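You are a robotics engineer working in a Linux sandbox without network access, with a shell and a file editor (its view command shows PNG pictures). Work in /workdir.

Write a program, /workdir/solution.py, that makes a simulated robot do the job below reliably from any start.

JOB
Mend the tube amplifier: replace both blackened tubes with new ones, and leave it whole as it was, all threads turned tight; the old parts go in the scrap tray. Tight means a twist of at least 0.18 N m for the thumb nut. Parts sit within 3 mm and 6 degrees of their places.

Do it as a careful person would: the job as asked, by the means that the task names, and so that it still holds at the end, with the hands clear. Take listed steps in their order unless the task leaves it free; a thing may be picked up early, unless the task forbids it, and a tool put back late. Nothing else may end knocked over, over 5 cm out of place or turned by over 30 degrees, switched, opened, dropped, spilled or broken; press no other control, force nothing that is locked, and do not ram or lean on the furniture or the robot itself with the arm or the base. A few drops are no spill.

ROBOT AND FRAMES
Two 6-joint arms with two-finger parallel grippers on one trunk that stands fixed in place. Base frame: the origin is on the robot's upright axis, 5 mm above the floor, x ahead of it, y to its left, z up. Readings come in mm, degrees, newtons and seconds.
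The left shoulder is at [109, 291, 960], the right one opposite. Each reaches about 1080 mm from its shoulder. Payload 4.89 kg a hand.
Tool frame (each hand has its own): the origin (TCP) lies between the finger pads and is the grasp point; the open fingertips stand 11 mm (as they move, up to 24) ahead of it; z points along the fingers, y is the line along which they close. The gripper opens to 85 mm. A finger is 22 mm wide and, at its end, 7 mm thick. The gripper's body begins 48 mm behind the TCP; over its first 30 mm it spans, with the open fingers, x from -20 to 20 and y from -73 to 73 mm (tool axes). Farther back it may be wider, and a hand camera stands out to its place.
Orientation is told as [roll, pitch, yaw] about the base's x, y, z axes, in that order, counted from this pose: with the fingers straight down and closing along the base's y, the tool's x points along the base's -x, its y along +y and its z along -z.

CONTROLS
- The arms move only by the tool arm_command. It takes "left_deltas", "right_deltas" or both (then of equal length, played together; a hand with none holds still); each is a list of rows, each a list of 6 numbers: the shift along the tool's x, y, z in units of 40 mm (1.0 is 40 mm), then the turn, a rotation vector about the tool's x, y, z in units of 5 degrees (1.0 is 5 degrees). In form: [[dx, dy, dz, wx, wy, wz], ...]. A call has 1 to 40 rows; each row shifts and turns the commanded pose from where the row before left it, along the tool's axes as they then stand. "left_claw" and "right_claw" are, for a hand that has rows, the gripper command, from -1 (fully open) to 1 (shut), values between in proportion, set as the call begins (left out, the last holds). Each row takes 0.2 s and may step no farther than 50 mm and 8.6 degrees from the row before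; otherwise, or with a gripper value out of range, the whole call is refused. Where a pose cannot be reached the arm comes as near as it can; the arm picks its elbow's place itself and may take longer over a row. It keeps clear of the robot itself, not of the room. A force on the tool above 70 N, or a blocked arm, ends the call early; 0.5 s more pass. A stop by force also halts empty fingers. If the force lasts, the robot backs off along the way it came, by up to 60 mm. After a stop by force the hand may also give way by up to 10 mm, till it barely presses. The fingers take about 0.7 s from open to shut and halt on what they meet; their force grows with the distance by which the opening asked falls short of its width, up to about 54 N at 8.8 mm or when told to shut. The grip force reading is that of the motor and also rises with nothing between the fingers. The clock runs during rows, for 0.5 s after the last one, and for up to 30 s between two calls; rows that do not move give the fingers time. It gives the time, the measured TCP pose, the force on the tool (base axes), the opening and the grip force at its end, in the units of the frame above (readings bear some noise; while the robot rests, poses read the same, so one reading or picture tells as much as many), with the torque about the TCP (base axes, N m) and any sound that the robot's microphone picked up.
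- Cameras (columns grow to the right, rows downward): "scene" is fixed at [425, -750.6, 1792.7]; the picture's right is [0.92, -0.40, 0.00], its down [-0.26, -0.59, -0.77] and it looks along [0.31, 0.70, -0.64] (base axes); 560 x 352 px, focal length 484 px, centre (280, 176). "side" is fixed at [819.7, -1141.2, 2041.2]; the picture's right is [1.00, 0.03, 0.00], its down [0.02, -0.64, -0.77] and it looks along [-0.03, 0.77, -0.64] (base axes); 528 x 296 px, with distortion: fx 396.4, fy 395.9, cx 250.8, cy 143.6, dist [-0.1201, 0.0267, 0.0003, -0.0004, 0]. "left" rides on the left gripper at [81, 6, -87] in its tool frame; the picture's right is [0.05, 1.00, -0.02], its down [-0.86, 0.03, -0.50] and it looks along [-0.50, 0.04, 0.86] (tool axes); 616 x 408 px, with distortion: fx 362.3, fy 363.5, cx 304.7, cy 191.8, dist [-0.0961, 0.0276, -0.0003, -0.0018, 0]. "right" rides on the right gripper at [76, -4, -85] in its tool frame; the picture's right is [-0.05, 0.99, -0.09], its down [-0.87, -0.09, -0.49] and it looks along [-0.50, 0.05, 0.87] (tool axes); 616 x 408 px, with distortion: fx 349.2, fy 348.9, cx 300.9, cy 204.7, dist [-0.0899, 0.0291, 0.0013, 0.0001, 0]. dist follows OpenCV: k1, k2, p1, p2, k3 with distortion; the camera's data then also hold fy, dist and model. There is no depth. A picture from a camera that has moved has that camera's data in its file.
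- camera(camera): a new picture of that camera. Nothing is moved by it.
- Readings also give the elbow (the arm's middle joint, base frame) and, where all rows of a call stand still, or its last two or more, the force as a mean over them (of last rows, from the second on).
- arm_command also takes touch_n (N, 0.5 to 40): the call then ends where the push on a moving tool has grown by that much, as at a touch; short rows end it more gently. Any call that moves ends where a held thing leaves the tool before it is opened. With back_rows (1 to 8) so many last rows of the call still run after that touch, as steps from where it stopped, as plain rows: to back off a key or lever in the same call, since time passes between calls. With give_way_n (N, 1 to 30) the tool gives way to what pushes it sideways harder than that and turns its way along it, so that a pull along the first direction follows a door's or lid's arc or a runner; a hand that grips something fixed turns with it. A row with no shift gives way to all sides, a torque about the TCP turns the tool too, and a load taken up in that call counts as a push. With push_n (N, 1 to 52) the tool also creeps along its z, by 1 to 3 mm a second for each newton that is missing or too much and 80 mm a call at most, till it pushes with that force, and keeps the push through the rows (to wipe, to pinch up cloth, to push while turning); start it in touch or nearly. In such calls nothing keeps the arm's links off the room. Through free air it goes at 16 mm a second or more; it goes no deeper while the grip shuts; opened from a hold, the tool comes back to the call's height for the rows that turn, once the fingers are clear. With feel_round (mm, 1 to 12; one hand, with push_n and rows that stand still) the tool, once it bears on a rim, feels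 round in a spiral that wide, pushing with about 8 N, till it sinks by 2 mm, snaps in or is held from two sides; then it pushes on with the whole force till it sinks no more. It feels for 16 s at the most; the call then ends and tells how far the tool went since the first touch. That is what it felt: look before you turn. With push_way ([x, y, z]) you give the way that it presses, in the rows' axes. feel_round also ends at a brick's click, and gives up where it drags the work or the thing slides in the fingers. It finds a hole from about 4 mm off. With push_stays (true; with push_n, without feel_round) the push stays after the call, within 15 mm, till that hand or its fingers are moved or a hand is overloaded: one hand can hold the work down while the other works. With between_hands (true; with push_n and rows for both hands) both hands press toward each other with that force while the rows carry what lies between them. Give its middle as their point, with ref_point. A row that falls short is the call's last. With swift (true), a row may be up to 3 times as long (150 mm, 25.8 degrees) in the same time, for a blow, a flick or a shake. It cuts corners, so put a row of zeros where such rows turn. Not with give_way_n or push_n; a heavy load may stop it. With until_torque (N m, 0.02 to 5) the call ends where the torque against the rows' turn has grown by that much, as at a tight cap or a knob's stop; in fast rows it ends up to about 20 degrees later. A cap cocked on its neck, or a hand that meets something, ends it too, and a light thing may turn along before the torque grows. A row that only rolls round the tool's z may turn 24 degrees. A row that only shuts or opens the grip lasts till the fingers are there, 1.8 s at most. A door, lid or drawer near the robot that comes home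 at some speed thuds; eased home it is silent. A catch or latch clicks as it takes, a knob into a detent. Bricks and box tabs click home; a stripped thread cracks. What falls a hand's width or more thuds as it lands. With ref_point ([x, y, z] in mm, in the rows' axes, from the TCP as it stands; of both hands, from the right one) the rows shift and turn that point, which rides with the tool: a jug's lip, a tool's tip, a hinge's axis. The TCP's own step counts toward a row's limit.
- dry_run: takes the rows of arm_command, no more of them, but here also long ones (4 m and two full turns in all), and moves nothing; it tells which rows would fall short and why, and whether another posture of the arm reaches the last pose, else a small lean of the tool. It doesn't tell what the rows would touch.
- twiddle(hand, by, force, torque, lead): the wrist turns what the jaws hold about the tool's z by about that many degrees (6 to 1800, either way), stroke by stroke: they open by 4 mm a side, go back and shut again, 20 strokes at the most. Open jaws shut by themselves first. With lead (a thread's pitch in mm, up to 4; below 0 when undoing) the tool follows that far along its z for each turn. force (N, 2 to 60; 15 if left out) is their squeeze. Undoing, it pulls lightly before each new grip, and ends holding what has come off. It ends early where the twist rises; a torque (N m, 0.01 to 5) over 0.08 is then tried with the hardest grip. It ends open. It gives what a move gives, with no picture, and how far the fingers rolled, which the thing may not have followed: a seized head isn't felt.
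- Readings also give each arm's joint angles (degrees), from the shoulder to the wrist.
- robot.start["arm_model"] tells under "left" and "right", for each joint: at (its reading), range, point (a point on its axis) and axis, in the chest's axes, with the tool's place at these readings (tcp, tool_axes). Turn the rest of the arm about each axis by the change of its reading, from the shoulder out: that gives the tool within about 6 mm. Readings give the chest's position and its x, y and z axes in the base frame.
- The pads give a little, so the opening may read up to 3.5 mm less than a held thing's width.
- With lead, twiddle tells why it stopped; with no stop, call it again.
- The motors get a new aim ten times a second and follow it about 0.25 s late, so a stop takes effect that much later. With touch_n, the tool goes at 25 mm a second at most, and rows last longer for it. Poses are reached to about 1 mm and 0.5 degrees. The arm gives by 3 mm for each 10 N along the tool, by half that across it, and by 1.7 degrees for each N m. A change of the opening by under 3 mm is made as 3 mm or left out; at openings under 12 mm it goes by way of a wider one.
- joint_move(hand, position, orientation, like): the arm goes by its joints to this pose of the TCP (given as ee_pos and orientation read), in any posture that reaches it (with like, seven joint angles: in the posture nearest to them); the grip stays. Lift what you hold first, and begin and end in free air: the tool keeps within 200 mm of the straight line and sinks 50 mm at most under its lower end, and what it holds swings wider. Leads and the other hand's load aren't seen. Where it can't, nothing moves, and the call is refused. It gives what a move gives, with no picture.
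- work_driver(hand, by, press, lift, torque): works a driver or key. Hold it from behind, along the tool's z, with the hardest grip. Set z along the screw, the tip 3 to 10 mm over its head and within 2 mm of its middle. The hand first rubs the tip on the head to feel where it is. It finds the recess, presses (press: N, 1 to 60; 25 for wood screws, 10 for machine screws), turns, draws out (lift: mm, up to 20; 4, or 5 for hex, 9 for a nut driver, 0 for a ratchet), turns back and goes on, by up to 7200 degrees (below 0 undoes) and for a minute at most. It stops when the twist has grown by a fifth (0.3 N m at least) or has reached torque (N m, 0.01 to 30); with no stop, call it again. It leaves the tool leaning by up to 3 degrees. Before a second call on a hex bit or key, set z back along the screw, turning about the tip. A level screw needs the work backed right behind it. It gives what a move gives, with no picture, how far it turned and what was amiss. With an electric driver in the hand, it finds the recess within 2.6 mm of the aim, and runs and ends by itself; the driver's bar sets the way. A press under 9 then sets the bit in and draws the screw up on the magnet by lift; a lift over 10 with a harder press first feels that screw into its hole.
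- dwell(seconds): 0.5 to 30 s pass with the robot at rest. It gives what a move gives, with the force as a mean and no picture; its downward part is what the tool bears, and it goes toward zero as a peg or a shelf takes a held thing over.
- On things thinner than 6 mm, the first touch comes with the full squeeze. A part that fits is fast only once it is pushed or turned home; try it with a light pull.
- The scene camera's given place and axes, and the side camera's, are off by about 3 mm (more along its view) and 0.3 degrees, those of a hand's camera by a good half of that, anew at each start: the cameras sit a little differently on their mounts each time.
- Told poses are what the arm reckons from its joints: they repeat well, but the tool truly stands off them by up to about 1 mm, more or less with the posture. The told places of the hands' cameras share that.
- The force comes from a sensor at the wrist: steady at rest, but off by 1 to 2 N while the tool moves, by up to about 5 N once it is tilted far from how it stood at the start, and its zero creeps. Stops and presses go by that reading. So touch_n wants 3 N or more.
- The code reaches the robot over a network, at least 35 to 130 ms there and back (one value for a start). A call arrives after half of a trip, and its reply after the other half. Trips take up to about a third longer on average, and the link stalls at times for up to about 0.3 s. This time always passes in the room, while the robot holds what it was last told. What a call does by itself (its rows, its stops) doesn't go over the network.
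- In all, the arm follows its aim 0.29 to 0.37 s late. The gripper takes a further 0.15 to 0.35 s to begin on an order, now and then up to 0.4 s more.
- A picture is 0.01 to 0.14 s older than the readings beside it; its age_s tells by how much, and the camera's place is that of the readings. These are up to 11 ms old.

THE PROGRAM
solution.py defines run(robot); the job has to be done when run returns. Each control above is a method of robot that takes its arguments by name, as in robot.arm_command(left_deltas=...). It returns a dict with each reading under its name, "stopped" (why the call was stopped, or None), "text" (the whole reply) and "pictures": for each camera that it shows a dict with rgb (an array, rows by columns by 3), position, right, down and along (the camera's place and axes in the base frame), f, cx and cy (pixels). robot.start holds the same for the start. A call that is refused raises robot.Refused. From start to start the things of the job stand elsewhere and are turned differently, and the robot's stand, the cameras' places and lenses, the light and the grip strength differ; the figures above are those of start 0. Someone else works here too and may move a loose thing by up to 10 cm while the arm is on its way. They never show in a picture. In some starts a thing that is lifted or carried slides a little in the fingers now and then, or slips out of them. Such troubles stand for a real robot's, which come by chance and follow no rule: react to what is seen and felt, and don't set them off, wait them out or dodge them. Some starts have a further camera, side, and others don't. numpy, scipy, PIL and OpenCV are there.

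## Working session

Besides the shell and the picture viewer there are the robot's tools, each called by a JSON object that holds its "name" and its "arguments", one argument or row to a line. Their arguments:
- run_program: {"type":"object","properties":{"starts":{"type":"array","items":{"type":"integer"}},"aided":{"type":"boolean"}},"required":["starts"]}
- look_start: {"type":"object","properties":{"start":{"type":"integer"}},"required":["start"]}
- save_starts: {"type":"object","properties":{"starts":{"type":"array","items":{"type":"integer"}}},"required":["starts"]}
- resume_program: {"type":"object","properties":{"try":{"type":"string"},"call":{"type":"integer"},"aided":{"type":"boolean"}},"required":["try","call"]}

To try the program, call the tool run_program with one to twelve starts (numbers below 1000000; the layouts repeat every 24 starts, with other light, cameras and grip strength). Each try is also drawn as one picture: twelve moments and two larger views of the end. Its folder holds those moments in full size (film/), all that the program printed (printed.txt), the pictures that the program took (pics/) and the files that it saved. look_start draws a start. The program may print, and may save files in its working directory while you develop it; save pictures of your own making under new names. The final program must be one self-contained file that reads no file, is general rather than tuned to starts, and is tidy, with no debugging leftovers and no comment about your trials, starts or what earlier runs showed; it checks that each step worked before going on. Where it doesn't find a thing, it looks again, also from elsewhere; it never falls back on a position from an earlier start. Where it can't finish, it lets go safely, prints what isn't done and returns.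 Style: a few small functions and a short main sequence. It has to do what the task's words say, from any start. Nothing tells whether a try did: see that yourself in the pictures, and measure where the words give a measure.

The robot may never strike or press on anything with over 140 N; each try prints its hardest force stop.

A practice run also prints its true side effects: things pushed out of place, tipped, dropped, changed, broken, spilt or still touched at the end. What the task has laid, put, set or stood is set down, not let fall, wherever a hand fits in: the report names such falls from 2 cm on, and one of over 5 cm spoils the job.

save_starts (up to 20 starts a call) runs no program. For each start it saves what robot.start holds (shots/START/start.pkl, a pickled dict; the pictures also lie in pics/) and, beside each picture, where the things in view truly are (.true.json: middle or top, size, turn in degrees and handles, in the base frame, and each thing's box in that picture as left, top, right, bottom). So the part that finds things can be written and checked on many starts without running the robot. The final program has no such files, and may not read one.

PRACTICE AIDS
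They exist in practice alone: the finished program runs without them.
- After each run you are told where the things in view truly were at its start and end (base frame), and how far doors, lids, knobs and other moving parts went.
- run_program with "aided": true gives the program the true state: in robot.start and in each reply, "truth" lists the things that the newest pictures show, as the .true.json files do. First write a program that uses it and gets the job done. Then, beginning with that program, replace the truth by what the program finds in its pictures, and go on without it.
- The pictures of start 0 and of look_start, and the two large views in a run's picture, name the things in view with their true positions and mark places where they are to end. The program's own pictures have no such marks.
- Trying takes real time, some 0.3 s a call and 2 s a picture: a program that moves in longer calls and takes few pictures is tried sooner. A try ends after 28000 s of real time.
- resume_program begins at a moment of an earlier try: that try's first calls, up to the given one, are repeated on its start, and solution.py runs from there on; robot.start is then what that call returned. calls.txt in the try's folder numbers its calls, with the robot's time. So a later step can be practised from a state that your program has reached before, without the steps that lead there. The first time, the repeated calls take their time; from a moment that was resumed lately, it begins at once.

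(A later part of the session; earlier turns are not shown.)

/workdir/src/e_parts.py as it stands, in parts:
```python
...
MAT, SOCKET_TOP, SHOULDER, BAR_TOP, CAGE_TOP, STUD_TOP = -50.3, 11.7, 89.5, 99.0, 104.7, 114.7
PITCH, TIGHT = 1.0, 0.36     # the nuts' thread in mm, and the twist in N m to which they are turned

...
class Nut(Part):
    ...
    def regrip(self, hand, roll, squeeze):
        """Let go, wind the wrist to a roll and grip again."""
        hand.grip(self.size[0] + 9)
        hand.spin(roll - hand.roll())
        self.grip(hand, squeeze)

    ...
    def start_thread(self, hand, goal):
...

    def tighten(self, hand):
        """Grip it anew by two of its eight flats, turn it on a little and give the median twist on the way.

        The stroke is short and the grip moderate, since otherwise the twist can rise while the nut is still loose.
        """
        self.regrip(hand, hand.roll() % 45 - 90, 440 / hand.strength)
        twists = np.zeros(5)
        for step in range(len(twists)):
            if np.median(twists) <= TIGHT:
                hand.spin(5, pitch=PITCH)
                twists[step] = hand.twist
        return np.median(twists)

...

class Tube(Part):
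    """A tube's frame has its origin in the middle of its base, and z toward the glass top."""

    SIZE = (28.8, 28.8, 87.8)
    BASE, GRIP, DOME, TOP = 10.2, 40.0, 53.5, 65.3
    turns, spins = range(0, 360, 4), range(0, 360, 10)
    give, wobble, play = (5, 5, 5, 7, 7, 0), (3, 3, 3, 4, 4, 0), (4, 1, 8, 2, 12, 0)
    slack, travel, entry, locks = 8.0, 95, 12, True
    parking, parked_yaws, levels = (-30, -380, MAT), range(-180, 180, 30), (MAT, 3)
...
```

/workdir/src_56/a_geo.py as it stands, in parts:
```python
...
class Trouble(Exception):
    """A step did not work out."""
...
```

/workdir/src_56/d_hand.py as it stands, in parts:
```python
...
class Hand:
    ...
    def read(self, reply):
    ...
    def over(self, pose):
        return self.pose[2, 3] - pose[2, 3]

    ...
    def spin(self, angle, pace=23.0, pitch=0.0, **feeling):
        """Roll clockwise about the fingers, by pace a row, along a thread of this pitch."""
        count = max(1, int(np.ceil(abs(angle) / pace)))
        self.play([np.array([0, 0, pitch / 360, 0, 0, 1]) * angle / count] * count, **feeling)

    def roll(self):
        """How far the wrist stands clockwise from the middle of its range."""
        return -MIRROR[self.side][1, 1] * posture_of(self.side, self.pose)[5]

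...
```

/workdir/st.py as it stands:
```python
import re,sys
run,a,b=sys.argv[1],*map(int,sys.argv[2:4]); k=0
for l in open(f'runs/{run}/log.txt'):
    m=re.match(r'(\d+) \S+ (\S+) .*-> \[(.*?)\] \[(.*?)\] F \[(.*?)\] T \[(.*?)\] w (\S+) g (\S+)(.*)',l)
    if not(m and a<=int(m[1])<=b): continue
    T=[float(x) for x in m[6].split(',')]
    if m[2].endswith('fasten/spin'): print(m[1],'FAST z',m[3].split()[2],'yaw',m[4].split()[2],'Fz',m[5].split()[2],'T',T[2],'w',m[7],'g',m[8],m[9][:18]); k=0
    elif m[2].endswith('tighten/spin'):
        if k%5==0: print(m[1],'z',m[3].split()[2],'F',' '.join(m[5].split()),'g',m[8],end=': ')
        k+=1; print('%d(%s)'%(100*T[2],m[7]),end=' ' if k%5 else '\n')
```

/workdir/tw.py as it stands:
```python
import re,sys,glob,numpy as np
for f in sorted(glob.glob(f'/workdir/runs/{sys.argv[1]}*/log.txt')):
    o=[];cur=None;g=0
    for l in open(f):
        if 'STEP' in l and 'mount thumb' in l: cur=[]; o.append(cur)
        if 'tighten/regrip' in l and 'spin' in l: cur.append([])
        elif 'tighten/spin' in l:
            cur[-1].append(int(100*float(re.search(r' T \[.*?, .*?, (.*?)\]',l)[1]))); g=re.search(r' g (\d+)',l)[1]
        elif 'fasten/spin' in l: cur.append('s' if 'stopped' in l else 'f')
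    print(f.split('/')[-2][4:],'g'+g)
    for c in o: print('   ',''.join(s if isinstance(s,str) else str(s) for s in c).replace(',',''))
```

{"name": "run_program", "arguments": {
  "starts": [160,169,143,172,173,174,177,178,179,180,181,182],
  "aided": true
}}

```text
start 160: the program ran to its end; ended at 1201 s after 587 calls; force stops 0; side effects: none; picture: runs/056_start160/film.png
truly, at the start (base frame, mm): tube cage middle [848.0, 155.0, 864.0], turned -93.0 degrees; red-based tube middle [875.0, 1.0, 774.0], turned 143.0 degrees; red-based tube middle [878.0, -95.0, 774.0], turned -115.0 degrees; thumb nut middle [851.0, 216.0, 924.0], turned -93.0 degrees; thumb nut middle [844.0, 93.0, 924.0], turned -93.0 degrees; blackened tube middle [849.0, 181.0, 856.0], turned -93.0 degrees; blackened tube middle [846.0, 128.0, 856.0], turned -93.0 degrees; scrap tray top [722.0, -39.0, 762.0], turned 51.0 degrees
truly, at the end (base frame, mm): tube cage middle [848.0, 156.0, 864.0], turned -93.0 degrees; red-based tube middle [849.0, 181.0, 856.0], turned 92.0 degrees; red-based tube middle [845.0, 128.0, 856.0], turned -82.0 degrees; thumb nut middle [851.0, 216.0, 924.0], turned -155.0 degrees; thumb nut middle [843.0, 93.0, 924.0], turned -144.0 degrees; blackened tube middle [737.0, -19.0, 778.0], turned 60.0 degrees; blackened tube middle [707.0, -62.0, 778.0], turned -120.0 degrees; scrap tray top [722.0, -39.0, 762.0], turned 51.0 degrees; teal band t-shirt middle [680.0, -430.0, 781.0], its own corners (two of the hem, then the upper outer ends) [[601.0, -419.0, 751.0], [674.0, -425.0, 751.0], [709.0, -537.0, 751.0], [641.0, -344.0, 751.0]], the middle of its top edge [757.0, -469.0, 755.0], 20% lying open
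[507 1056s] AUDIT [-37, -25, -28, -22, 32, 31, 35, 41, 37]
[583 1193s] AUDIT [-36, -32, -25, -30, 38, 35, 35, 48, 46]
[586 1197s] done to step 13

start 169: the program ran to its end; ended at 1440 s after 750 calls; force stops 0; side effects: none; picture: runs/056_start169/film.png
truly, at the start (base frame, mm): tube cage middle [771.0, 392.0, 846.0], turned -102.0 degrees; red-based tube middle [891.0, 345.0, 761.0], turned -103.0 degrees; red-based tube middle [883.0, 6.0, 753.0], turned -74.0 degrees; thumb nut middle [784.0, 449.0, 905.0], turned -57.0 degrees; thumb nut middle [758.0, 335.0, 905.0], turned -27.0 degrees; blackened tube middle [776.0, 417.0, 839.0], turned -102.0 degrees; blackened tube middle [765.0, 367.0, 839.0], turned -102.0 degrees; scrap tray top [713.0, 212.0, 750.0], turned -103.0 degrees
truly, at the end (base frame, mm): tube cage middle [770.0, 392.0, 846.0], turned -103.0 degrees; red-based tube middle [763.0, 367.0, 839.0], turned -97.0 degrees; red-based tube middle [775.0, 416.0, 839.0], turned 22.0 degrees; thumb nut middle [782.0, 449.0, 903.0], turned -123.0 degrees; thumb nut middle [756.0, 335.0, 903.0], turned -90.0 degrees; blackened tube middle [706.0, 187.0, 765.0], turned 93.0 degrees; blackened tube middle [717.0, 234.0, 765.0], turned -94.0 degrees; scrap tray top [712.0, 212.0, 750.0], turned -103.0 degrees
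[614 1196s] AUDIT [-14, -40, -10, -6, 12, 12, 6, 10, 5]
[746 1433s] AUDIT [-26, -35, -31, -21, 40, 42, 48, 57, 54]
[749 1437s] done to step 13

start 143: the program ran to its end; ended at 1277 s after 662 calls; force stops 0; side effects: none; picture: runs/056_start143/film.png
truly, at the start (base frame, mm): tube cage middle [794.0, 223.0, 840.0], turned -93.0 degrees; red-based tube middle [981.0, 77.0, 746.0], turned -149.0 degrees; red-based tube middle [905.0, -34.0, 746.0], turned -3.0 degrees; thumb nut middle [797.0, 281.0, 898.0], turned -28.0 degrees; thumb nut middle [791.0, 164.0, 897.0], turned -93.0 degrees; blackened tube middle [795.0, 248.0, 833.0], turned -93.0 degrees; blackened tube middle [793.0, 197.0, 833.0], turned -93.0 degrees; scrap tray top [700.0, 49.0, 744.0], turned 175.0 degrees
truly, at the end (base frame, mm): tube cage middle [791.0, 223.0, 840.0], turned -94.0 degrees; red-based tube middle [790.0, 196.0, 833.0], turned -128.0 degrees; red-based tube middle [794.0, 247.0, 833.0], turned -122.0 degrees; thumb nut middle [796.0, 280.0, 897.0], turned -162.0 degrees; thumb nut middle [787.0, 163.0, 897.0], turned 157.0 degrees; blackened tube middle [723.0, 47.0, 758.0], turned 5.0 degrees; blackened tube middle [680.0, 49.0, 758.0], turned -14.0 degrees; scrap tray top [701.0, 49.0, 744.0], turned 175.0 degrees
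[499 1032s] AUDIT [-55, -31, -28, -32, 37, 39, 38, 40, 37]
[658 1269s] AUDIT [-25, -33, -34, -24, 39, 42, 44, 48, 48]
[661 1274s] done to step 13

start 172: the program ran to its end; ended at 1340 s after 661 calls; force stops 0; side effects: none; picture: runs/056_start172/film.png
truly, at the start (base frame, mm): tube cage middle [870.0, 170.0, 852.0], turned -75.0 degrees; red-based tube middle [943.0, -53.0, 761.0], turned 179.0 degrees; red-based tube middle [927.0, -146.0, 761.0], turned -125.0 degrees; thumb nut middle [855.0, 230.0, 912.0], turned 122.0 degrees; thumb nut middle [886.0, 110.0, 912.0], turned -75.0 degrees; blackened tube middle [863.0, 196.0, 844.0], turned -75.0 degrees; blackened tube middle [877.0, 144.0, 844.0], turned -75.0 degrees; scrap tray top [773.0, -60.0, 749.0], turned -66.0 degrees; amplifier chassis middle [854.0, 207.0, 831.0], turned -75.0 degrees
truly, at the end (base frame, mm): tube cage middle [868.0, 170.0, 851.0], turned -77.0 degrees; red-based tube middle [875.0, 144.0, 844.0], turned -59.0 degrees; red-based tube middle [862.0, 197.0, 844.0], turned -94.0 degrees; thumb nut middle [853.0, 231.0, 912.0], turned -157.0 degrees; thumb nut middle [883.0, 110.0, 912.0], turned 3.0 degrees; blackened tube middle [758.0, -36.0, 765.0], turned 119.0 degrees; blackened tube middle [780.0, -81.0, 765.0], turned 78.0 degrees; scrap tray top [773.0, -60.0, 749.0], turned -66.0 degrees
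[282 643s] Trying anew, as something is in the way of the new tube
[514 1118s] AUDIT [-49, -50, -41, -37, 54, 59, 57, 78, 68]
[657 1332s] AUDIT [-21, -14, -34, -44, 56, 42, 41, 56, 59]
[660 1336s] done to step 13

start 173: the program ran to its end; ended at 1122 s after 563 calls; force stops 0; side effects: none; picture: runs/056_start173/film.png
truly, at the start (base frame, mm): tube cage middle [759.0, 245.0, 854.0], turned -89.0 degrees; red-based tube middle [813.0, 127.0, 766.0], turned -157.0 degrees; red-based tube middle [797.0, -65.0, 757.0], turned -177.0 degrees; thumb nut middle [757.0, 306.0, 916.0], turned -143.0 degrees; thumb nut middle [760.0, 184.0, 915.0], turned -22.0 degrees; blackened tube middle [758.0, 272.0, 847.0], turned -89.0 degrees; blackened tube middle [759.0, 218.0, 847.0], turned -89.0 degrees; scrap tray top [692.0, 67.0, 754.0], turned -94.0 degrees; amplifier chassis middle [752.0, 284.0, 834.0], turned -89.0 degrees
truly, at the end (base frame, mm): tube cage middle [759.0, 246.0, 854.0], turned -89.0 degrees; red-based tube middle [760.0, 219.0, 847.0], turned -64.0 degrees; red-based tube middle [759.0, 272.0, 847.0], turned 94.0 degrees; thumb nut middle [758.0, 306.0, 914.0], turned -15.0 degrees; thumb nut middle [761.0, 184.0, 914.0], turned 111.0 degrees; blackened tube middle [701.0, 82.0, 770.0], turned -90.0 degrees; blackened tube middle [692.0, 45.0, 769.0], turned -85.0 degrees; scrap tray top [692.0, 67.0, 754.0], turned -94.0 degrees
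[292 620s] Trying anew, as the fingers meet something on their way to the new tube
[468 965s] AUDIT [-48, -38, -35, -25, 38, 41, 39, 51, 53]
[559 1115s] AUDIT [-10, -8, -7, 0, 12, 5, 3, 11, 15]
[562 1119s] done to step 13

start 174: the program ran to its end; ended at 1303 s after 649 calls; force stops 0; side effects: none; picture: runs/056_start174/film.png
truly, at the start (base frame, mm): tube cage middle [706.0, 427.0, 851.0], turned -79.0 degrees; red-based tube middle [864.0, 294.0, 762.0], turned -4.0 degrees; red-based tube middle [831.0, 120.0, 760.0], turned -94.0 degrees; thumb nut middle [695.0, 486.0, 910.0], turned 131.0 degrees; thumb nut middle [717.0, 368.0, 911.0], turned 47.0 degrees; blackened tube middle [701.0, 452.0, 844.0], turned -79.0 degrees; blackened tube middle [711.0, 401.0, 844.0], turned -79.0 degrees; scrap tray top [674.0, 207.0, 753.0], turned 52.0 degrees
truly, at the end (base frame, mm): tube retainer middle [706.0, 428.0, 893.0], turned -80.0 degrees; tube cage middle [707.0, 427.0, 851.0], turned -80.0 degrees; red-based tube middle [701.0, 453.0, 844.0], turned 82.0 degrees; red-based tube middle [711.0, 402.0, 844.0], turned -86.0 degrees; thumb nut middle [695.0, 486.0, 910.0], turned 32.0 degrees; thumb nut middle [717.0, 369.0, 910.0], turned -43.0 degrees; blackened tube middle [664.0, 193.0, 768.0], turned -119.0 degrees; blackened tube middle [688.0, 226.0, 768.0], turned 49.0 degrees; scrap tray top [675.0, 208.0, 753.0], turned 52.0 degrees; amplifier chassis middle [693.0, 464.0, 832.0], turned -79.0 degrees
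[516 1081s] AUDIT [-11, -10, -10, -8, 12, 20, 9, 15, 22]
[645 1296s] AUDIT [-34, -27, -25, -17, 28, 35, 40, 49, 49]
[648 1301s] done to step 13

start 177: the program ran to its end; ended at 1234 s after 619 calls; force stops 0; side effects: none; picture: runs/056_start177/film.png
truly, at the start (base frame, mm): tube cage middle [818.0, 255.0, 845.0], turned -88.0 degrees; red-based tube middle [929.0, 50.0, 756.0], turned 23.0 degrees; red-based tube middle [854.0, -33.0, 755.0], turned -160.0 degrees; thumb nut middle [816.0, 316.0, 905.0], turned -110.0 degrees; thumb nut middle [820.0, 195.0, 904.0], turned -88.0 degrees; blackened tube middle [817.0, 282.0, 837.0], turned -88.0 degrees; blackened tube middle [819.0, 229.0, 837.0], turned -88.0 degrees; scrap tray top [761.0, 29.0, 745.0], turned 161.0 degrees
truly, at the end (base frame, mm): tube cage middle [818.0, 255.0, 845.0], turned -89.0 degrees; red-based tube middle [819.0, 229.0, 837.0], turned -98.0 degrees; red-based tube middle [817.0, 282.0, 837.0], turned -169.0 degrees; thumb nut middle [816.0, 316.0, 904.0], turned 8.0 degrees; thumb nut middle [820.0, 195.0, 904.0], turned -76.0 degrees; blackened tube middle [787.0, 23.0, 760.0], turned -17.0 degrees; blackened tube middle [742.0, 35.0, 760.0], turned 172.0 degrees; scrap tray top [762.0, 29.0, 745.0], turned 161.0 degrees
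[486 1031s] AUDIT [-23, -44, -39, -35, 56, 56, 33, 28, 86]
[615 1227s] AUDIT [-38, -34, -33, -35, 45, 56, 67, 66, 68]
[618 1231s] done to step 13

start 178: the program ran to its end; ended at 1183 s after 604 calls; force stops 0; side effects: none; picture: runs/056_start178/film.png
truly, at the start (base frame, mm): tube cage middle [908.0, 263.0, 858.0], turned -103.0 degrees; red-based tube middle [946.0, 70.0, 770.0], turned 59.0 degrees; red-based tube middle [786.0, -128.0, 761.0], turned -125.0 degrees; thumb nut middle [922.0, 321.0, 918.0], turned -43.0 degrees; thumb nut middle [894.0, 204.0, 917.0], turned 2.0 degrees; blackened tube middle [914.0, 288.0, 850.0], turned -103.0 degrees; blackened tube middle [902.0, 237.0, 850.0], turned -103.0 degrees; scrap tray top [762.0, 88.0, 759.0], turned 167.0 degrees
truly, at the end (base frame, mm): tube cage middle [908.0, 262.0, 858.0], turned -104.0 degrees; red-based tube middle [914.0, 288.0, 850.0], turned -142.0 degrees; red-based tube middle [902.0, 237.0, 850.0], turned -128.0 degrees; thumb nut middle [922.0, 321.0, 917.0], turned -29.0 degrees; thumb nut middle [894.0, 204.0, 917.0], turned -8.0 degrees; blackened tube middle [792.0, 81.0, 774.0], turned 170.0 degrees; blackened tube middle [741.0, 91.0, 774.0], turned -22.0 degrees; scrap tray top [762.0, 88.0, 759.0], turned 167.0 degrees
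[480 989s] AUDIT [-31, -28, -25, -20, 34, 18, 16, 22, 28]
[600 1175s] AUDIT [-44, -39, -23, -26, 28, 46, 43, 53, 55]
[603 1179s] done to step 13

start 179: the program ran to its end; ended at 1217 s after 649 calls; force stops 0; side effects: none; picture: runs/056_start179/film.png
truly, at the start (base frame, mm): tube cage middle [873.0, 80.0, 846.0], turned -94.0 degrees; red-based tube middle [838.0, -93.0, 789.0], turned -13.0 degrees; red-based tube middle [846.0, -215.0, 754.0], turned 13.0 degrees; thumb nut middle [877.0, 138.0, 903.0], turned 77.0 degrees; thumb nut middle [870.0, 23.0, 903.0], turned 143.0 degrees; blackened tube middle [875.0, 105.0, 839.0], turned -94.0 degrees; blackened tube middle [872.0, 55.0, 839.0], turned -94.0 degrees; scrap tray top [751.0, -98.0, 752.0], turned 80.0 degrees
truly, at the end (base frame, mm): tube retainer middle [874.0, 80.0, 886.0], turned -94.0 degrees; tube cage middle [875.0, 81.0, 846.0], turned -94.0 degrees; red-based tube middle [876.0, 105.0, 839.0], turned -102.0 degrees; red-based tube middle [872.0, 55.0, 839.0], turned -89.0 degrees; thumb nut middle [878.0, 138.0, 902.0], turned -150.0 degrees; thumb nut middle [870.0, 23.0, 902.0], turned -20.0 degrees; blackened tube middle [756.0, -74.0, 766.0], turned 41.0 degrees; blackened tube middle [749.0, -112.0, 766.0], turned -93.0 degrees; scrap tray top [751.0, -97.0, 752.0], turned 80.0 degrees
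[521 1016s] AUDIT [-19, -37, -24, -35, 39, 42, 40, 37, 38]
[645 1208s] AUDIT [-62, -30, -32, -30, 38, 39, 36, 45, 42]
[648 1212s] done to step 13

start 180: the program ran to its end; ended at 1238 s after 591 calls; force stops 0; side effects: none; picture: runs/056_start180/film.png
truly, at the start (base frame, mm): tube cage middle [764.0, 325.0, 854.0], turned -89.0 degrees; red-based tube middle [890.0, 145.0, 764.0], turned -113.0 degrees; red-based tube middle [865.0, 46.0, 765.0], turned 95.0 degrees; thumb nut middle [763.0, 386.0, 914.0], turned 17.0 degrees; thumb nut middle [765.0, 264.0, 914.0], turned -89.0 degrees; blackened tube middle [764.0, 351.0, 846.0], turned -89.0 degrees; blackened tube middle [764.0, 298.0, 846.0], turned -89.0 degrees; scrap tray top [696.0, 122.0, 754.0], turned 68.0 degrees
truly, at the end (base frame, mm): tube retainer middle [766.0, 324.0, 897.0], turned -88.0 degrees; tube cage middle [767.0, 325.0, 854.0], turned -88.0 degrees; red-based tube middle [765.0, 351.0, 846.0], turned -143.0 degrees; red-based tube middle [767.0, 297.0, 846.0], turned -81.0 degrees; thumb nut middle [764.0, 385.0, 914.0], turned -3.0 degrees; thumb nut middle [768.0, 263.0, 914.0], turned -125.0 degrees; blackened tube middle [690.0, 103.0, 769.0], turned -121.0 degrees; blackened tube middle [706.0, 145.0, 769.0], turned 58.0 degrees; scrap tray top [696.0, 122.0, 754.0], turned 68.0 degrees
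[373 792s] Trying anew, as the fingers have missed the thumb nut
[394 835s] Trying anew, as stopped in row 5 (left hand): the held thing left the tool; the commanded pose is now the measured one
[523 1109s] AUDIT [-14, -39, -39, -33, 44, 42, 18, 17, 22]
[587 1231s] AUDIT [-48, -38, -31, -32, 35, 40, 12, 13, 24]
[590 1235s] done to step 13

start 181: the program ran to its end; ended at 998 s after 391 calls; force stops 0; side effects: none; picture: runs/056_start181/film.png
truly, at the start (base frame, mm): tube cage middle [887.0, 158.0, 840.0], turned -93.0 degrees; red-based tube middle [833.0, 33.0, 756.0], turned -165.0 degrees; red-based tube middle [950.0, -64.0, 756.0], turned 119.0 degrees; thumb nut middle [890.0, 215.0, 896.0], turned 72.0 degrees; thumb nut middle [884.0, 100.0, 896.0], turned -93.0 degrees; blackened tube middle [888.0, 183.0, 832.0], turned -93.0 degrees; blackened tube middle [886.0, 133.0, 832.0], turned -93.0 degrees; scrap tray top [796.0, -72.0, 745.0], turned -170.0 degrees
truly, at the end (base frame, mm): tube retainer middle [875.0, 398.0, 746.0], turned -3.0 degrees; tube cage middle [892.0, 668.0, 783.0], turned -2.0 degrees; red-based tube middle [833.0, 35.0, 756.0], turned 123.0 degrees; red-based tube middle [952.0, -63.0, 755.0], turned 39.0 degrees; thumb nut middle [840.0, 453.0, 747.0], turned -25.0 degrees; thumb nut middle [911.0, 452.0, 747.0], turned 110.0 degrees; blackened tube middle [889.0, 183.0, 832.0], turned -93.0 degrees; blackened tube middle [819.0, -231.0, 747.0], turned -93.0 degrees; scrap tray top [795.0, -71.0, 745.0], turned -170.0 degrees; scrap tray middle [795.0, -71.0, 757.0], turned -170.0 degrees; amplifier chassis middle [884.0, 195.0, 820.0], turned -93.0 degrees; repair board middle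 [853.0, 212.0, 743.0], turned -95.0 degrees; teal band t-shirt middle [790.0, -415.0, 764.0], its own corners (two of the hem, then the upper outer ends) [[711.0, -414.0, 734.0], [783.0, -411.0, 734.0], [831.0, -518.0, 734.0], [742.0, -334.0, 734.0]], the middle of its top edge [872.0, -445.0, 738.0], 20% lying open
[237 555s] Trying anew, as the fingers have missed the blackened tube
[250 587s] Trying anew, as the fingers have missed the blackened tube
[260 613s] Trying anew, as neither hand can get at the blackened tube
[270 643s] Trying anew, as neither hand can get at the blackened tube
[295 722s] Trying anew, as the fingers have missed the blackened tube
[307 758s] Trying anew, as neither hand can get at the blackened tube
[320 799s] Trying anew, as neither hand can get at the blackened tube
[330 828s] Trying anew, as neither hand can get at the blackened tube
[342 862s] Trying anew, as neither hand can get at the blackened tube
[360 909s] Trying anew, as the fingers have missed the blackened tube
[391 998s] FAILED Traceback (most recent call last):
  File "solution.py", line 1776, in run
    work(bench, action, part)
    ~~~~^^^^^^^^^^^^^^^^^^^^^
  File "solution.py", line 1682, in work
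    raise Trouble("the %s cannot be brought to its place" % part.name)
<run_path>.Trouble: the blackened tube cannot be brought to its place

start 182: the program ran to its end; ended at 1474 s after 699 calls; force stops 0; side effects: none; picture: runs/056_start182/film.png
truly, at the start (base frame, mm): tube cage middle [828.0, 338.0, 860.0], turned -105.0 degrees; red-based tube middle [1100.0, 327.0, 762.0], turned 178.0 degrees; red-based tube middle [866.0, 69.0, 771.0], turned 22.0 degrees; thumb nut middle [844.0, 397.0, 920.0], turned -28.0 degrees; thumb nut middle [812.0, 279.0, 920.0], turned -144.0 degrees; blackened tube middle [835.0, 363.0, 852.0], turned -105.0 degrees; blackened tube middle [821.0, 312.0, 852.0], turned -105.0 degrees; scrap tray top [743.0, 180.0, 759.0], turned -104.0 degrees
truly, at the end (base frame, mm): tube cage middle [828.0, 337.0, 860.0], turned -106.0 degrees; red-based tube middle [821.0, 311.0, 852.0], turned -58.0 degrees; red-based tube middle [835.0, 362.0, 852.0], turned 30.0 degrees; thumb nut middle [844.0, 395.0, 919.0], turned -82.0 degrees; thumb nut middle [812.0, 277.0, 919.0], turned -131.0 degrees; blackened tube middle [753.0, 208.0, 775.0], turned -104.0 degrees; blackened tube middle [737.0, 151.0, 775.0], turned -94.0 degrees; scrap tray top [744.0, 180.0, 759.0], turned -104.0 degrees
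[297 670s] Trying anew, as neither hand can get at the new tube
[304 687s] Trying anew, as neither hand can get at the new tube
[313 707s] Trying anew, as neither hand can get at the new tube
[324 733s] Trying anew, as neither hand can get at the new tube
[338 778s] Trying anew, as stopped in row 2 (left hand): the arm was blocked; the commanded pose is now the measured one
[347 800s] Trying anew, as neither hand can get at the new tube
[358 828s] Trying anew, as neither hand can get at the new tube
[369 856s] Trying anew, as neither hand can get at the new tube
[575 1272s] AUDIT [-48, -30, -28, -21, 48, 52, 57, 66, 68]
[695 1467s] AUDIT [-7, -10, -20, -16, 26, 17, 34, 27, 38]
[698 1471s] done to step 13
```

```bash
cd /workdir; python3 tw.py 056
```

```text
start143 g64
    ffffs[3 1 0 1 1]s[1 0 2 -1 -1]s[26 25 41 47 11][8 13 10 12 18][11 14 14 15 21][18 11 22 20 21][24 13 27 31 30][33 28 35 24 37][34 26 45 39 36]
    ffffs[1 1 2 2 2]s[1 0 1 0 0]s[25 30 41 31 2][3 3 3 4 5]s[6 6 7 8 12]s[82 8 11 11 7]s[10 16 19 13 17][18 26 26 24 28][30 15 33 41 37][43 42 36 51]
start160 g47
    fffs[1 0 1 -1 -1]s[2 -1 2 1 1]s[-3 6 23 30 35][54 40 40]
    ffffs[34 35 47 22 16][40 34 36 44 40]
start169 g38
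    fffffs[3 3 2 2 2]s[2 4 2 4 4]s[2 4 3 6 6]s[3 3 3 3 5]s[4 3 4 5 6]s[2 3 6 5 7]s[3 4 4 5 6]s[2 4 4 4 4]s[4 2 3 4 4]s[4 3 4 5 4]s[3 4 6 4 6]s[3 3 4 4 5]s[3 3 4 3 3]s[1 11 3 9 8]s[37 36 48 62]
    fffffs[0 2 2 2 2]s[2 2 2 1 1]s[2 0 2 0 0]s[2 1 2 2 4]s[0 1 0 1 2]s[17 30 40 50 52]
start172 g38
    ffffs[-3 -1 1 -1 0]s[8 16 23 27 34][39 28 57 64]
    ffffs[2 2 2 2 1]s[2 1 1 2 1]s[1 1 2 0 1]s[-1 -1 -1 0 2]s[4 5 8 11 15]s[6 19 14 20 20][23 23 33 36 36][43 47 35 50]
start173 g42
    fffffs[12 12 18 26 39][45 52 60]
    fffffs[1 -2 0 -1 -2]s[26 36 24 44 43][52 60 50]
start174 g42
    ffffffs[3 3 3 3 3]s[3 3 3 3 5]s[4 2 4 3 3]s[10 15 10 6 12]s[56 63 61]
    fffffs[4 4 3 4 4]s[3 3 3 3 4]s[4 4 4 4 4]s[3 4 3 3 3]s[4 3 3 3 4]s[21 37 44 46]
start177 g34
    fffffs[1 1 3 4 4]s[1 1 2 3 3]f[3 3 3 2 3]s[35 48 50 60]
    fffffs[4 1 2 2 1]s[3 2 1 1 1]s[2 3 1 2 0]s[2 1 1 2 0]s[1 0 2 1 2]s[39 45 57]
start178 g43
    ffffs[3 2 3 2 4]s[4 2 4 2 3]s[1 10 3 9 0]s[31 41 50 52]
    fffffs[3 3 -1 4 4]s[3 4 4 4 1]s[2 3 1 3 3]s[3 3 2 1 9]s[24 32 39 54 56]
start179 g36
    fffs[1 0 -1 -1 0]s[0 0 -1 -2 0]s[0 0 0 0 -1]s[0 -2 1 -1 -1]s[-1 0 -2 -1 -1]s[-1 5 9 16 22]s[11 12 12 7 17][12 18 21 25 23][16 25 25 31 28][49 31 38 38]
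    fffs[-1 0 1 -1 0]f[1 1 -1 1 2]s[-1 0 1 0 0]s[42 16 8 14 17][15 18 22 26 27][25 24 28 39 32][39 39 43]
start180 g43
    ffffs[5 9 19 25 28][34 37 40 40]
    ffffs[40 54 50]
Traceback (most recent call last):
  File "/workdir/tw.py", line 10, in <module>
    print(f.split('/')[-2][4:],'g'+g)
                               ~~~^~
TypeError: can only concatenate str (not "int") to str
```

```bash
cd /workdir && cat runs/050*/printed.txt | cut -c1-330 | head -24; echo; cat runs/051*/printed.txt | cut -c1-200 | head -30; python3 st.py 056_start174 470 516 | tail -8; echo;  python3 st.py 056_start173 520 559 | tail
```

```text
start [(-152.0, 905.0, 0)] roll -120 w 26.0; open [(-152.0, 905.0, 0)] roll -120 w 35.1; back [(-152.0, 905.0, 0)] roll -60 w 35.1; grip [(-152.0, 905.0, 0)] roll -60 w 25.6; 9 [(168.0, 905.0, 0)] roll -20 w 25.6; 19 [(128.0, 905.0, 0)] roll 20 w 25.6; 29 [(89.0, 905.0, 0)] roll 59 w 25.6; [1, 2, 1, 3, 2, 3, 2, 3, 4, 4, 7, 6, 12
open [(89.0, 905.0, 0)] roll 60 w 34.4; back [(89.0, 905.0, 0)] roll -60 w 34.4; grip [(88.0, 905.0, 0)] roll -60 w 24.8; 9 [(47.0, 905.0, 0)] roll -20 w 24.8; 19 [(7.0, 904.0, 0)] roll 20 w 24.4; 29 [(-33.0, 904.0, 0)] roll 60 w 24.4; [2, 2, 2, 2, 2, 3, 0, 3, 2, 2, 2, 2, 1, 1, 1, 2, 1, 1, 2, 3, 2, 2, 2, 3, 3, 8, 7, 12, 16, 16]
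open [(-33.0, 904.0, 0)] roll 60 w 34.4; back [(-33.0, 904.0, 0)] roll -60 w 34.4; grip [(-33.0, 904.0, 0)] roll -60 w 26.0; 9 [(-73.0, 904.0, 0)] roll -20 w 26.0; 19 [(-113.0, 904.0, 0)] roll 20 w 26.0; 29 [(-153.0, 904.0, 0)] roll 60 w 26.0; [1, 3, 2, 2, 2, 2, 2, 1, 1, 2, 1, 2, 2, 2, 1, 1, 3, 2, 1, 2, 3, 2, 2, 2, 3, 2, 2, 2, 3
open [(-153.0, 904.0, 0)] roll 60 w 34.9; back [(-153.0, 904.0, 0)] roll -60 w 34.9; grip [(-153.0, 904.0, 0)] roll -60 w 25.6; 9 [(167.0, 904.0, 0)] roll -20 w 25.6; 19 [(127.0, 904.0, 0)] roll 20 w 25.6; 29 [(88.0, 904.0, 0)] roll 60 w 25.6; [1, 1, 2, 2, 2, 3, 2, 2, 2, 3, 1, 2, 2, 3, 3, 4, 6, 8, 10, 14, 21, 21, 25, 27, 31, 50,
open [(88.0, 904.0, 0)] roll 60 w 34.4; 

20 sq15 [(163.0, 905.0, 0)] roll 65 w 26.0; [2, 1, 2, 2, 1, 2, 3, 1, 1]
20 sq3 [(118.0, 905.0, 0)] roll 65 w 26.0; [1, 3, 2, 2, 1, 2, 2, 2, 2]
-160 sq15 [(73.0, 905.0, 0)] roll -115 w 26.0; [2, 2, 2, 3, 1, 2, 2, 2, 2]
110 sq15 [(28.0, 904.0, 0)] roll 155 w 26.0; [2, 1, 2, 2, 2, 3, 2, 2, 2]
-80 sq15 [(-17.0, 904.0, 0)] roll -35 w 26.0; [2, 1, 1, 1, 1, 1, 3, 3, 1]
-80 sq15 [(-62.0, 904.0, 0)] roll -35 w 26.0; [1, 2, 2, 2, 1, 2, 2, 2, 2]
-80 sq15 [(-107.0, 904.0, 0)] roll -35 w 26.0; [2, 2, 2, 3, 2, 2, 2, 3, 2]
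-80 sq15 [(-153.0, 904.0, 0)] roll -35 w 26.0; [2, 2, 1, 2, 2, 2, 1, 1, 2]
-80 sq15 [(162.0, 904.0, 0)] roll -35 w 25.6; [3, 2, 2, 3, 2, 3, 1, 3, 3]
-80 sq15 [(117.0, 904.0, 0)] roll -35 w 25.6; [3, 1, 2, 1, 2, 2, 2, 2, 3]
-80 sq15 [(72.0, 904.0, 0)] roll -35 w 25.6; [3, 1, 2, 2, 3, 4, 6, 7, 5]
-80 sq15 [(27.0, 903.0, 0)] roll -35 w 25.6; [2, 2, 3, 3, 6, 7, 8, 6, 9]
-80 sq15 [(-18.0, 903.0, 0)] roll -35 w 25.6; [9, 11, 8, 10, 12, 15, 5, 26, 15]
-80 sq15 [(-60.0, 903.0, 0)] roll -36 w 26.0; [28, 27, 30, 30, 30, 40, 33, 32, 52]
-80 sq15 [(-78.0, 903.0, 0)] roll -35 w 24.8; [49, 46, 52, 55, 48, 41, 36, 26, 28]
-80 sq15 [(-112.0, 903.0, 0)] roll -37 w 25.2; [57, 60, 65, 68, 60, 74, 71, 65, 70]
-80 sq15 [(-80.0, 903.0, 0)] roll -124 w 24.8; [-15, -46, -21, -41, -57, -39, -57, -54, -51]
-80 sq15 [(-35.0, 903.0, 0)] roll -125 w 24.8; [-46, -40, -33, -39, -37, -38, -26, -31, -30]
-80 sq15 [(9.0, 903.0, 0)] roll -125 w 25.2; [-26, -22, -21, -15, -8, -36, -9, -9, -10]
-80 sq4 [(-26.0, 903.0, 0)] roll -36 w 24.8; [32, 9, 18, 16, 24, 19, 19, 24, 33]
-80 sq4 [(-43.0, 903.0, 0)] roll -35 w 26.0; [31, 39, 37, 38, 38, 15, 26, 20, 18]
-80 sq4 [(-62.0, 903.0, 0)] roll -35 w 26.0; [10, 4, 39, 21, 34, 49, 37, 39, 17]
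-80 sq4 [(-65.0, 903.0, 0)] roll -35 w 25.6; [31, 26, 22, 18, 5, 7, 39, 37, 35]
470 z 928.4 F -0.2 -0.1 -0.3 g 41.9: 5(25.5) 474 FAST z 928.4 yaw 104.5 Fz -0.2 T -0.01 w 25.5 g 19.8  stopped in row 7 
478 z 928.5 F -0.6 0. -0.3 g 42.8: 4(25.5) 2(25.5) 4(25.5) 3(25.5) 3(25.5)
486 FAST z 928.4 yaw 98.6 Fz 0. T -0.13 w 25.8 g 20.3  stopped in row 9 
490 z 928.5 F -1.1 1. 0.5 g 42.4: 10(25.8) 15(25.8) 10(25.8) 6(25.8) 12(25.8)
498 FAST z 928.4 yaw 166.1 Fz 1.7 T -0.09 w 25.5 g 20.6  stopped in row 2 
502 z 928.5 F -1.1 -0.5 0.3 g 41.9: 56(25.5) 63(25.5) 61(25.5) 
521 FAST z 932. yaw 34.1 Fz 0.5 T -0.02 w 25.7 g 12.1  stopped in row 8 
525 z 931.9 F -1. 1.1 0.1 g 35.8: 1(25.7) -2(25.7) 0(25.7) -1(25.7) -2(25.7)
533 FAST z 931.9 yaw 116.5 Fz 0.5 T -0.11 w 26.4 g 21.2  stopped in row 7 
537 z 932.1 F -4.1 0.6 1.9 g 41.3: 26(26.4) 36(26.4) 24(26.4) 44(26.4) 43(26.4)
545 z 932. F -1.5 0.1 -0.3 g 42.0: 52(26.4) 60(26.4) 50(26.4) 
```

```bash
cd /workdir && python3 - <<'E'
p='src/e_parts.py'; s=open(p).read()
a=s.index('    def tighten(self, hand):'); b=s.index('class Tube(Part):')
s=s[:a]+'''    def resistance(self, hand, step, enough=np.inf):
        """Grip it anew by two of its eight flats and turn it by up to five steps: the median twist against them.

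        The stroke is short and the grip moderate, since otherwise the fingers chatter.
        """
        self.regrip(hand, hand.roll() % 45 - 90, 440 / hand.strength)
        twists = np.zeros(5)
        for count in range(len(twists)):
            if np.median(twists) <= enough:
                hand.spin(step, pitch=PITCH)
                twists[count] = hand.twist * np.sign(step)
        return np.median(twists)

    def is_tight(self, hand):
        """A nut that merely binds goes back easily. So feel that way too, and then turn it on again."""
        return min(self.resistance(hand, -5, HOLDING), self.resistance(hand, 5)) > HOLDING

    def fasten(self, hand, goal):
        """Run it down in long, light strokes, and tighten it once it resists."""
        self.start_thread(hand, goal)
        twist = 0.0
        for stroke in range(40):
            if twist < 0.12:
                self.regrip(hand, -160, 3)
                hand.spin(320, 23 if stroke < 6 else 10, PITCH, until_torque=0.14)
            if hand.stopped or twist or stroke > 6:
                twist = self.resistance(hand, 5, TIGHT)
            if twist > TIGHT and self.is_tight(hand):
                if hand.over(goal) > 4:
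                    raise Trouble("the thumb nut jams over the cage")
                return
        raise Trouble("the thumb nut does not come tight")


'''+s[b:]
old=[l for l in s.split('\n') if l.startswith('PITCH, TIGHT')][0]
s=s.replace(old,'''PITCH = 1.0                      # of the nuts' thread
TIGHT, HOLDING = 0.33, 0.23      # the twist in N m to which a nut is turned, and that which it must stand both ways''')
open(p,'w').write(s)
E
sed -i "s/;g=0/;g=''/; s/tighten/resistance/g" tw.py; ./lg.py 056_start181 195 252 | cut -c1-210
```

```text
==== STEP 5 scrap blackened tube call 195 t 456.1
196 view/travel l 17 W85.0 -> [875.8 174.4 975.3] [-0.1 0.2 -57.8] F [-0.6 0.1 -1.1] w 85.1 g 0.0
198 view/travel l 15 W85.0 -> [884.3 153.5 975.9] [0. 0. 52.5] F [0. -0.2 -0.9] w 85.1 g 0.1
 refit chassis 0.85 [887.2 157.5 789.5] y-2.5 
 refit chassis 0.82 [887.8 157.7 789.4] y-2.5 
 measure_chassis [887.3 157.6 789.6] y-2.6  cpu1.4
 plan blackened tube -5.9 left slant 30 take [-0.5 -30. -91.] put [22.6 -43.5 121.1] at [824.9 -87.6 759.7] y-79.4 z[-0.18 0.96 0.21]
200 approach/travel l 20 W35.7 -> [887.4 157.8 933.8] [0.4 -30.1 -93.] F [-0.4 0.1 0.8] w 36.1 g 0.0
 refit blackened tube 0.50 [886.4 132.2 809.1] y1.4 z[0. -0.01 1.]
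 plan blackened tube -5.9 left slant 30 take [-0.5 -30. -91.] put [22.6 -43.5 121.1] at [824.9 -87.6 759.7] y-79.4 z[-0.18 0.96 0.21]
202 grasp/travel l 3 W35.7 -> [886.6 140.2 897.] [-0.2 -30.2 -92.2] F [-0.3 0. 1.2] w 36.1 g 0.0
203 grasp/lower l 11 {touch_n: 4} -> [886.5 140.5 863.] [0.2 -29.6 -92.9] F [0.3 0.5 0.9] w 36.1 g 0.0
204 settle/move l 2 -> [886.5 140.6 863.1] [-0.3 -30.2 -92.2] F [0.4 0.1 1.] w 36.1 g 0.1
205 settle/move l 2 -> [886.4 140.7 861.9] [0.3 -30.1 -93.] F [0.7 -0.5 0.9] w 36.1 g 0.1
206 settle/move l 2 -> [886.3 140.7 862.8] [-0.3 -30.2 -92.2] F [0.2 -0.1 1.2] w 36.1 g 0.0
207 grip/grip l 1 W20.7 -> [886.3 140.8 862.9] [-0.3 -30.2 -92.2] F [-0.1 -0.2 1.1] w 27.7 g 38.9
208 rise/move l 9 {touch_n: 5} -> [886.5 140.2 868.5] [-0.3 -30.2 -92.2] F [-0.2 0.4 0.2] w 27.7 g 39.2
209 rise/move l 21 {touch_n: 9} -> [886.3 139.6 963.7] [-0.3 -30.2 -92.2] F [-0.3 0.7 -0.6] w 27.7 g 38.9
 take part in tool [19.2 0. 49.3] y0.0 z[-0.5 -0. -0.86]
210 put/travel l 28 -> [816.4 -39.2 817.9] [-0.3 47.8 100.4] F [0.6 1.1 0.6] w 27.7 g 38.3
 check_hold True 0.91 part in tool [17.6 0.2 47.2] y-0.0 z[-0.43 -0.01 -0.9] cpu1.0
212 put/move l 2 -> [815.4 -40.2 814.4] [0.3 52.3 100.9] F [0.7 0.8 0.5] w 27.7 g 39.0
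213 put/lower l 26 {touch_n: 4} -> [817.2 -40.7 775.8] [-0.5 52.3 100.7] F [0.7 0.4 0.7] w 27.7 g 39.0 STOP13 
214 release/grip l 1 W34.7 -> [817.2 -40.6 775.9] [-0.5 52.3 100.7] F [0.6 0.5 0.8] w 34.7 g 0.1
215 rise/move l 4 -> [816.6 -40.7 815.6] [-0.5 52.3 100.7] F [0.4 0.7 0.8] w 34.7 g 0.1
216 release/move l 3 -> [811.5 -13.4 836.9] [-0.5 52.3 100.7] F [0.9 0.5 0.7] w 34.7 g 0.0
 refit blackened tube 0.44 [840.8 -79.8 762.6] y-72.5 z[-0.3 0.94 0.15]
219 view/travel r 17 W85.0 -> [790.2 -87.9 948.5] [-0.1 0.2 -2.7] F [-0.3 -0.2 -0.2] w 85.1 g 0.1
 spot blackened tube 0.64 [843.2 -83. 748.2] y-75.0 z[-0.28 0.96 0.02] cpu1.9
 refit blackened tube 0.36 [830.5 -84.7 760.6] y-86.4 z[-0.1 0.98 0.2]
221 view/travel r 13 W85.0 -> [826.3 -50.7 949.3] [-0.1 -0.1 -92.2] F [-0.7 -0.4 -0.1] w 85.1 g 0.0
 spot blackened tube 0.77 [840.4 -63.8 796.5] y-79.0 z[-0.21 0.98 0.] cpu1.7
 refit blackened tube 0.17 [829.9 -83.7 760.9] y-88.4 z[-0.1 0.97 0.2]
223 view/travel r 13 W85.0 -> [761.6 -71.8 960.7] [0.2 -0.4 -2.9] F [-0.5 -0.3 -0.2] w 85.1 g 0.0
 spot scrap tray 1.00 [797.4 -71.3 772.2] y10.6 
226 view/travel l 17 W85.0 -> [876.1 176.1 975.1] [-0.2 -0.1 -57.3] F [-0.5 -0.4 -1.2] w 85.1 g 0.1
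228 view/travel l 15 W85.0 -> [884. 154.6 975.7] [0.1 -0.1 52.1] F [-0.6 0. -0.3] w 85.1 g 0.1
 refit chassis 0.88 [887.2 157.7 789.4] y-2.6 
 refit chassis 0.87 [887.9 157.6 789.4] y-2.5 
 measure_chassis [887.4 157.6 789.4] y-2.5  cpu1.3
 plan blackened tube -3.9 left slant 55 take [16.2 -31.2 119.3] put [16.5 -31.3 119.6] at [823. -87.9 760.7] y-79.4 z[-0.18 0.98 0.] cpu1.2
230 approach/travel l 11 W35.7 -> [825.5 2. 878.8] [0. 34.9 102.4] F [-0.8 0.3 0.7] w 36.1 g 0.0
 refit blackened tube 0.72 [840.6 -69. 795.8] y-78.4 z[-0.21 0.98 0.01]
 plan blackened tube -4.0 left slant 55 take [16.4 -30.9 119.9] put [16.5 -31.3 119.6] at [823. -87.9 760.7] y-79.4 z[-0.18 0.98 0.] cpu1.2
232 grasp/travel l 3 W35.7 -> [829.6 -23.1 842.8] [0. 34.4 101.9] F [0.2 0.9 0.2] w 36.1 g 0.0
233 grasp/lower l 24 {touch_n: 4} -> [830.4 -23.7 790.1] [0. 34.4 102.4] F [0.4 -0.1 1.4] w 36.1 g 0.2
234 settle/move l 3 -> [830.5 -22.4 808.9] [0. 34.9 102.4] F [0. 0.2 -0.3] w 36.1 g 0.0
235 settle/move l 2 -> [830.9 -23.7 808.7] [0. 34.4 102.4] F [0.5 0.3 0.3] w 36.1 g 0.1
236 settle/move l 2 -> [830.6 -22.2 808.5] [0. 34.9 102.4] F [0.6 0.1 -0.2] w 36.1 g 0.0
237 grip/grip l 1 W20.7 -> [830.6 -22.4 808.6] [0. 34.9 102.4] F [0.8 -0.1 -0.4] w 20.7 g 0.0
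## Trying anew, as the fingers have missed the blackened tube
238 recover/grip l 1 W24.7 -> [830.6 -22.4 808.5] [0. 34.9 102.4] F [0.7 0. -0.2] w 24.9 g 0.0
239 rise/move l 4 -> [830.7 -23.2 853.7] [0. 34.9 102.4] F [-0.3 -0.1 -0.4] w 24.9 g 0.0
241 view/travel l 17 W85.0 -> [876.5 173.4 976.9] [0. 0.1 -57.6] F [0.2 0. -1.] w 85.1 g 0.1
243 view/travel l 15 W85.0 -> [884.2 154.5 976.5] [0.2 0. 52.5] F [-0.4 -0.1 -0.4] w 85.1 g 0.0
 refit chassis 0.87 [887.1 157.5 789.3] y-2.6 
 refit chassis 0.87 [887.8 157.5 789.2] y-2.5 
 measure_chassis [887.3 157.5 789.3] y-2.6  cpu1.3
 plan blackened tube -4.0 left slant 55 take [16.4 -30.9 119.9] put [16.5 -31.3 119.6] at [823. -87.9 760.7] y-79.4 z[-0.18 0.98 0.] cpu1.2
245 approach/travel l 10 W35.7 -> [826.1 -3.2 878.3] [-0.4 34.7 101.9] F [0.4 0.3 1.1] w 36.1 g 0.1
 refit blackened tube 0.68 [839.9 -69.7 797.8] y-77.8 z[-0.22 0.98 0.03]
 plan blackened tube -3.8 left slant 55 take [16. -29.5 120.2] put [16.5 -31.3 119.6] at [823. -87.9 760.7] y-79.4 z[-0.18 0.98 0.] cpu1.1
247 grasp/travel l 3 W35.7 -> [829.3 -24.2 846.8] [0.3 33.4 102.7] F [0.2 1.1 0.2] w 36.1 g 0.1
248 grasp/lower l 24 {touch_n: 4} -> [830.5 -23.8 792.1] [0.3 33.4 102.7] F [1.5 -0.2 1.2] w 36.1 g 0.1
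249 settle/move l 3 -> [829.5 -24.3 811.8] [-0.3 33. 102.4] F [0.6 -0.2 -0.6] w 36.1 g 0.0
250 grip/grip l 1 W20.7 -> [829.6 -24.3 811.7] [-0.3 33. 102.4] F [0.6 -0.1 -0.6] w 20.7 g 0.1
## Trying anew, as the fingers have missed the blackened tube
251 recover/grip l 1 W24.7 -> [829.6 -24.3 811.7] [-0.3 33. 102.4] F [0.6 -0.2 -0.4] w 24.9 g 0.0
252 rise/move l 5 -> [829. -24.7 856.7] [-0.4 33. 102.4] F [0.5 0. -0.6] w 24.9 g 0.1
```

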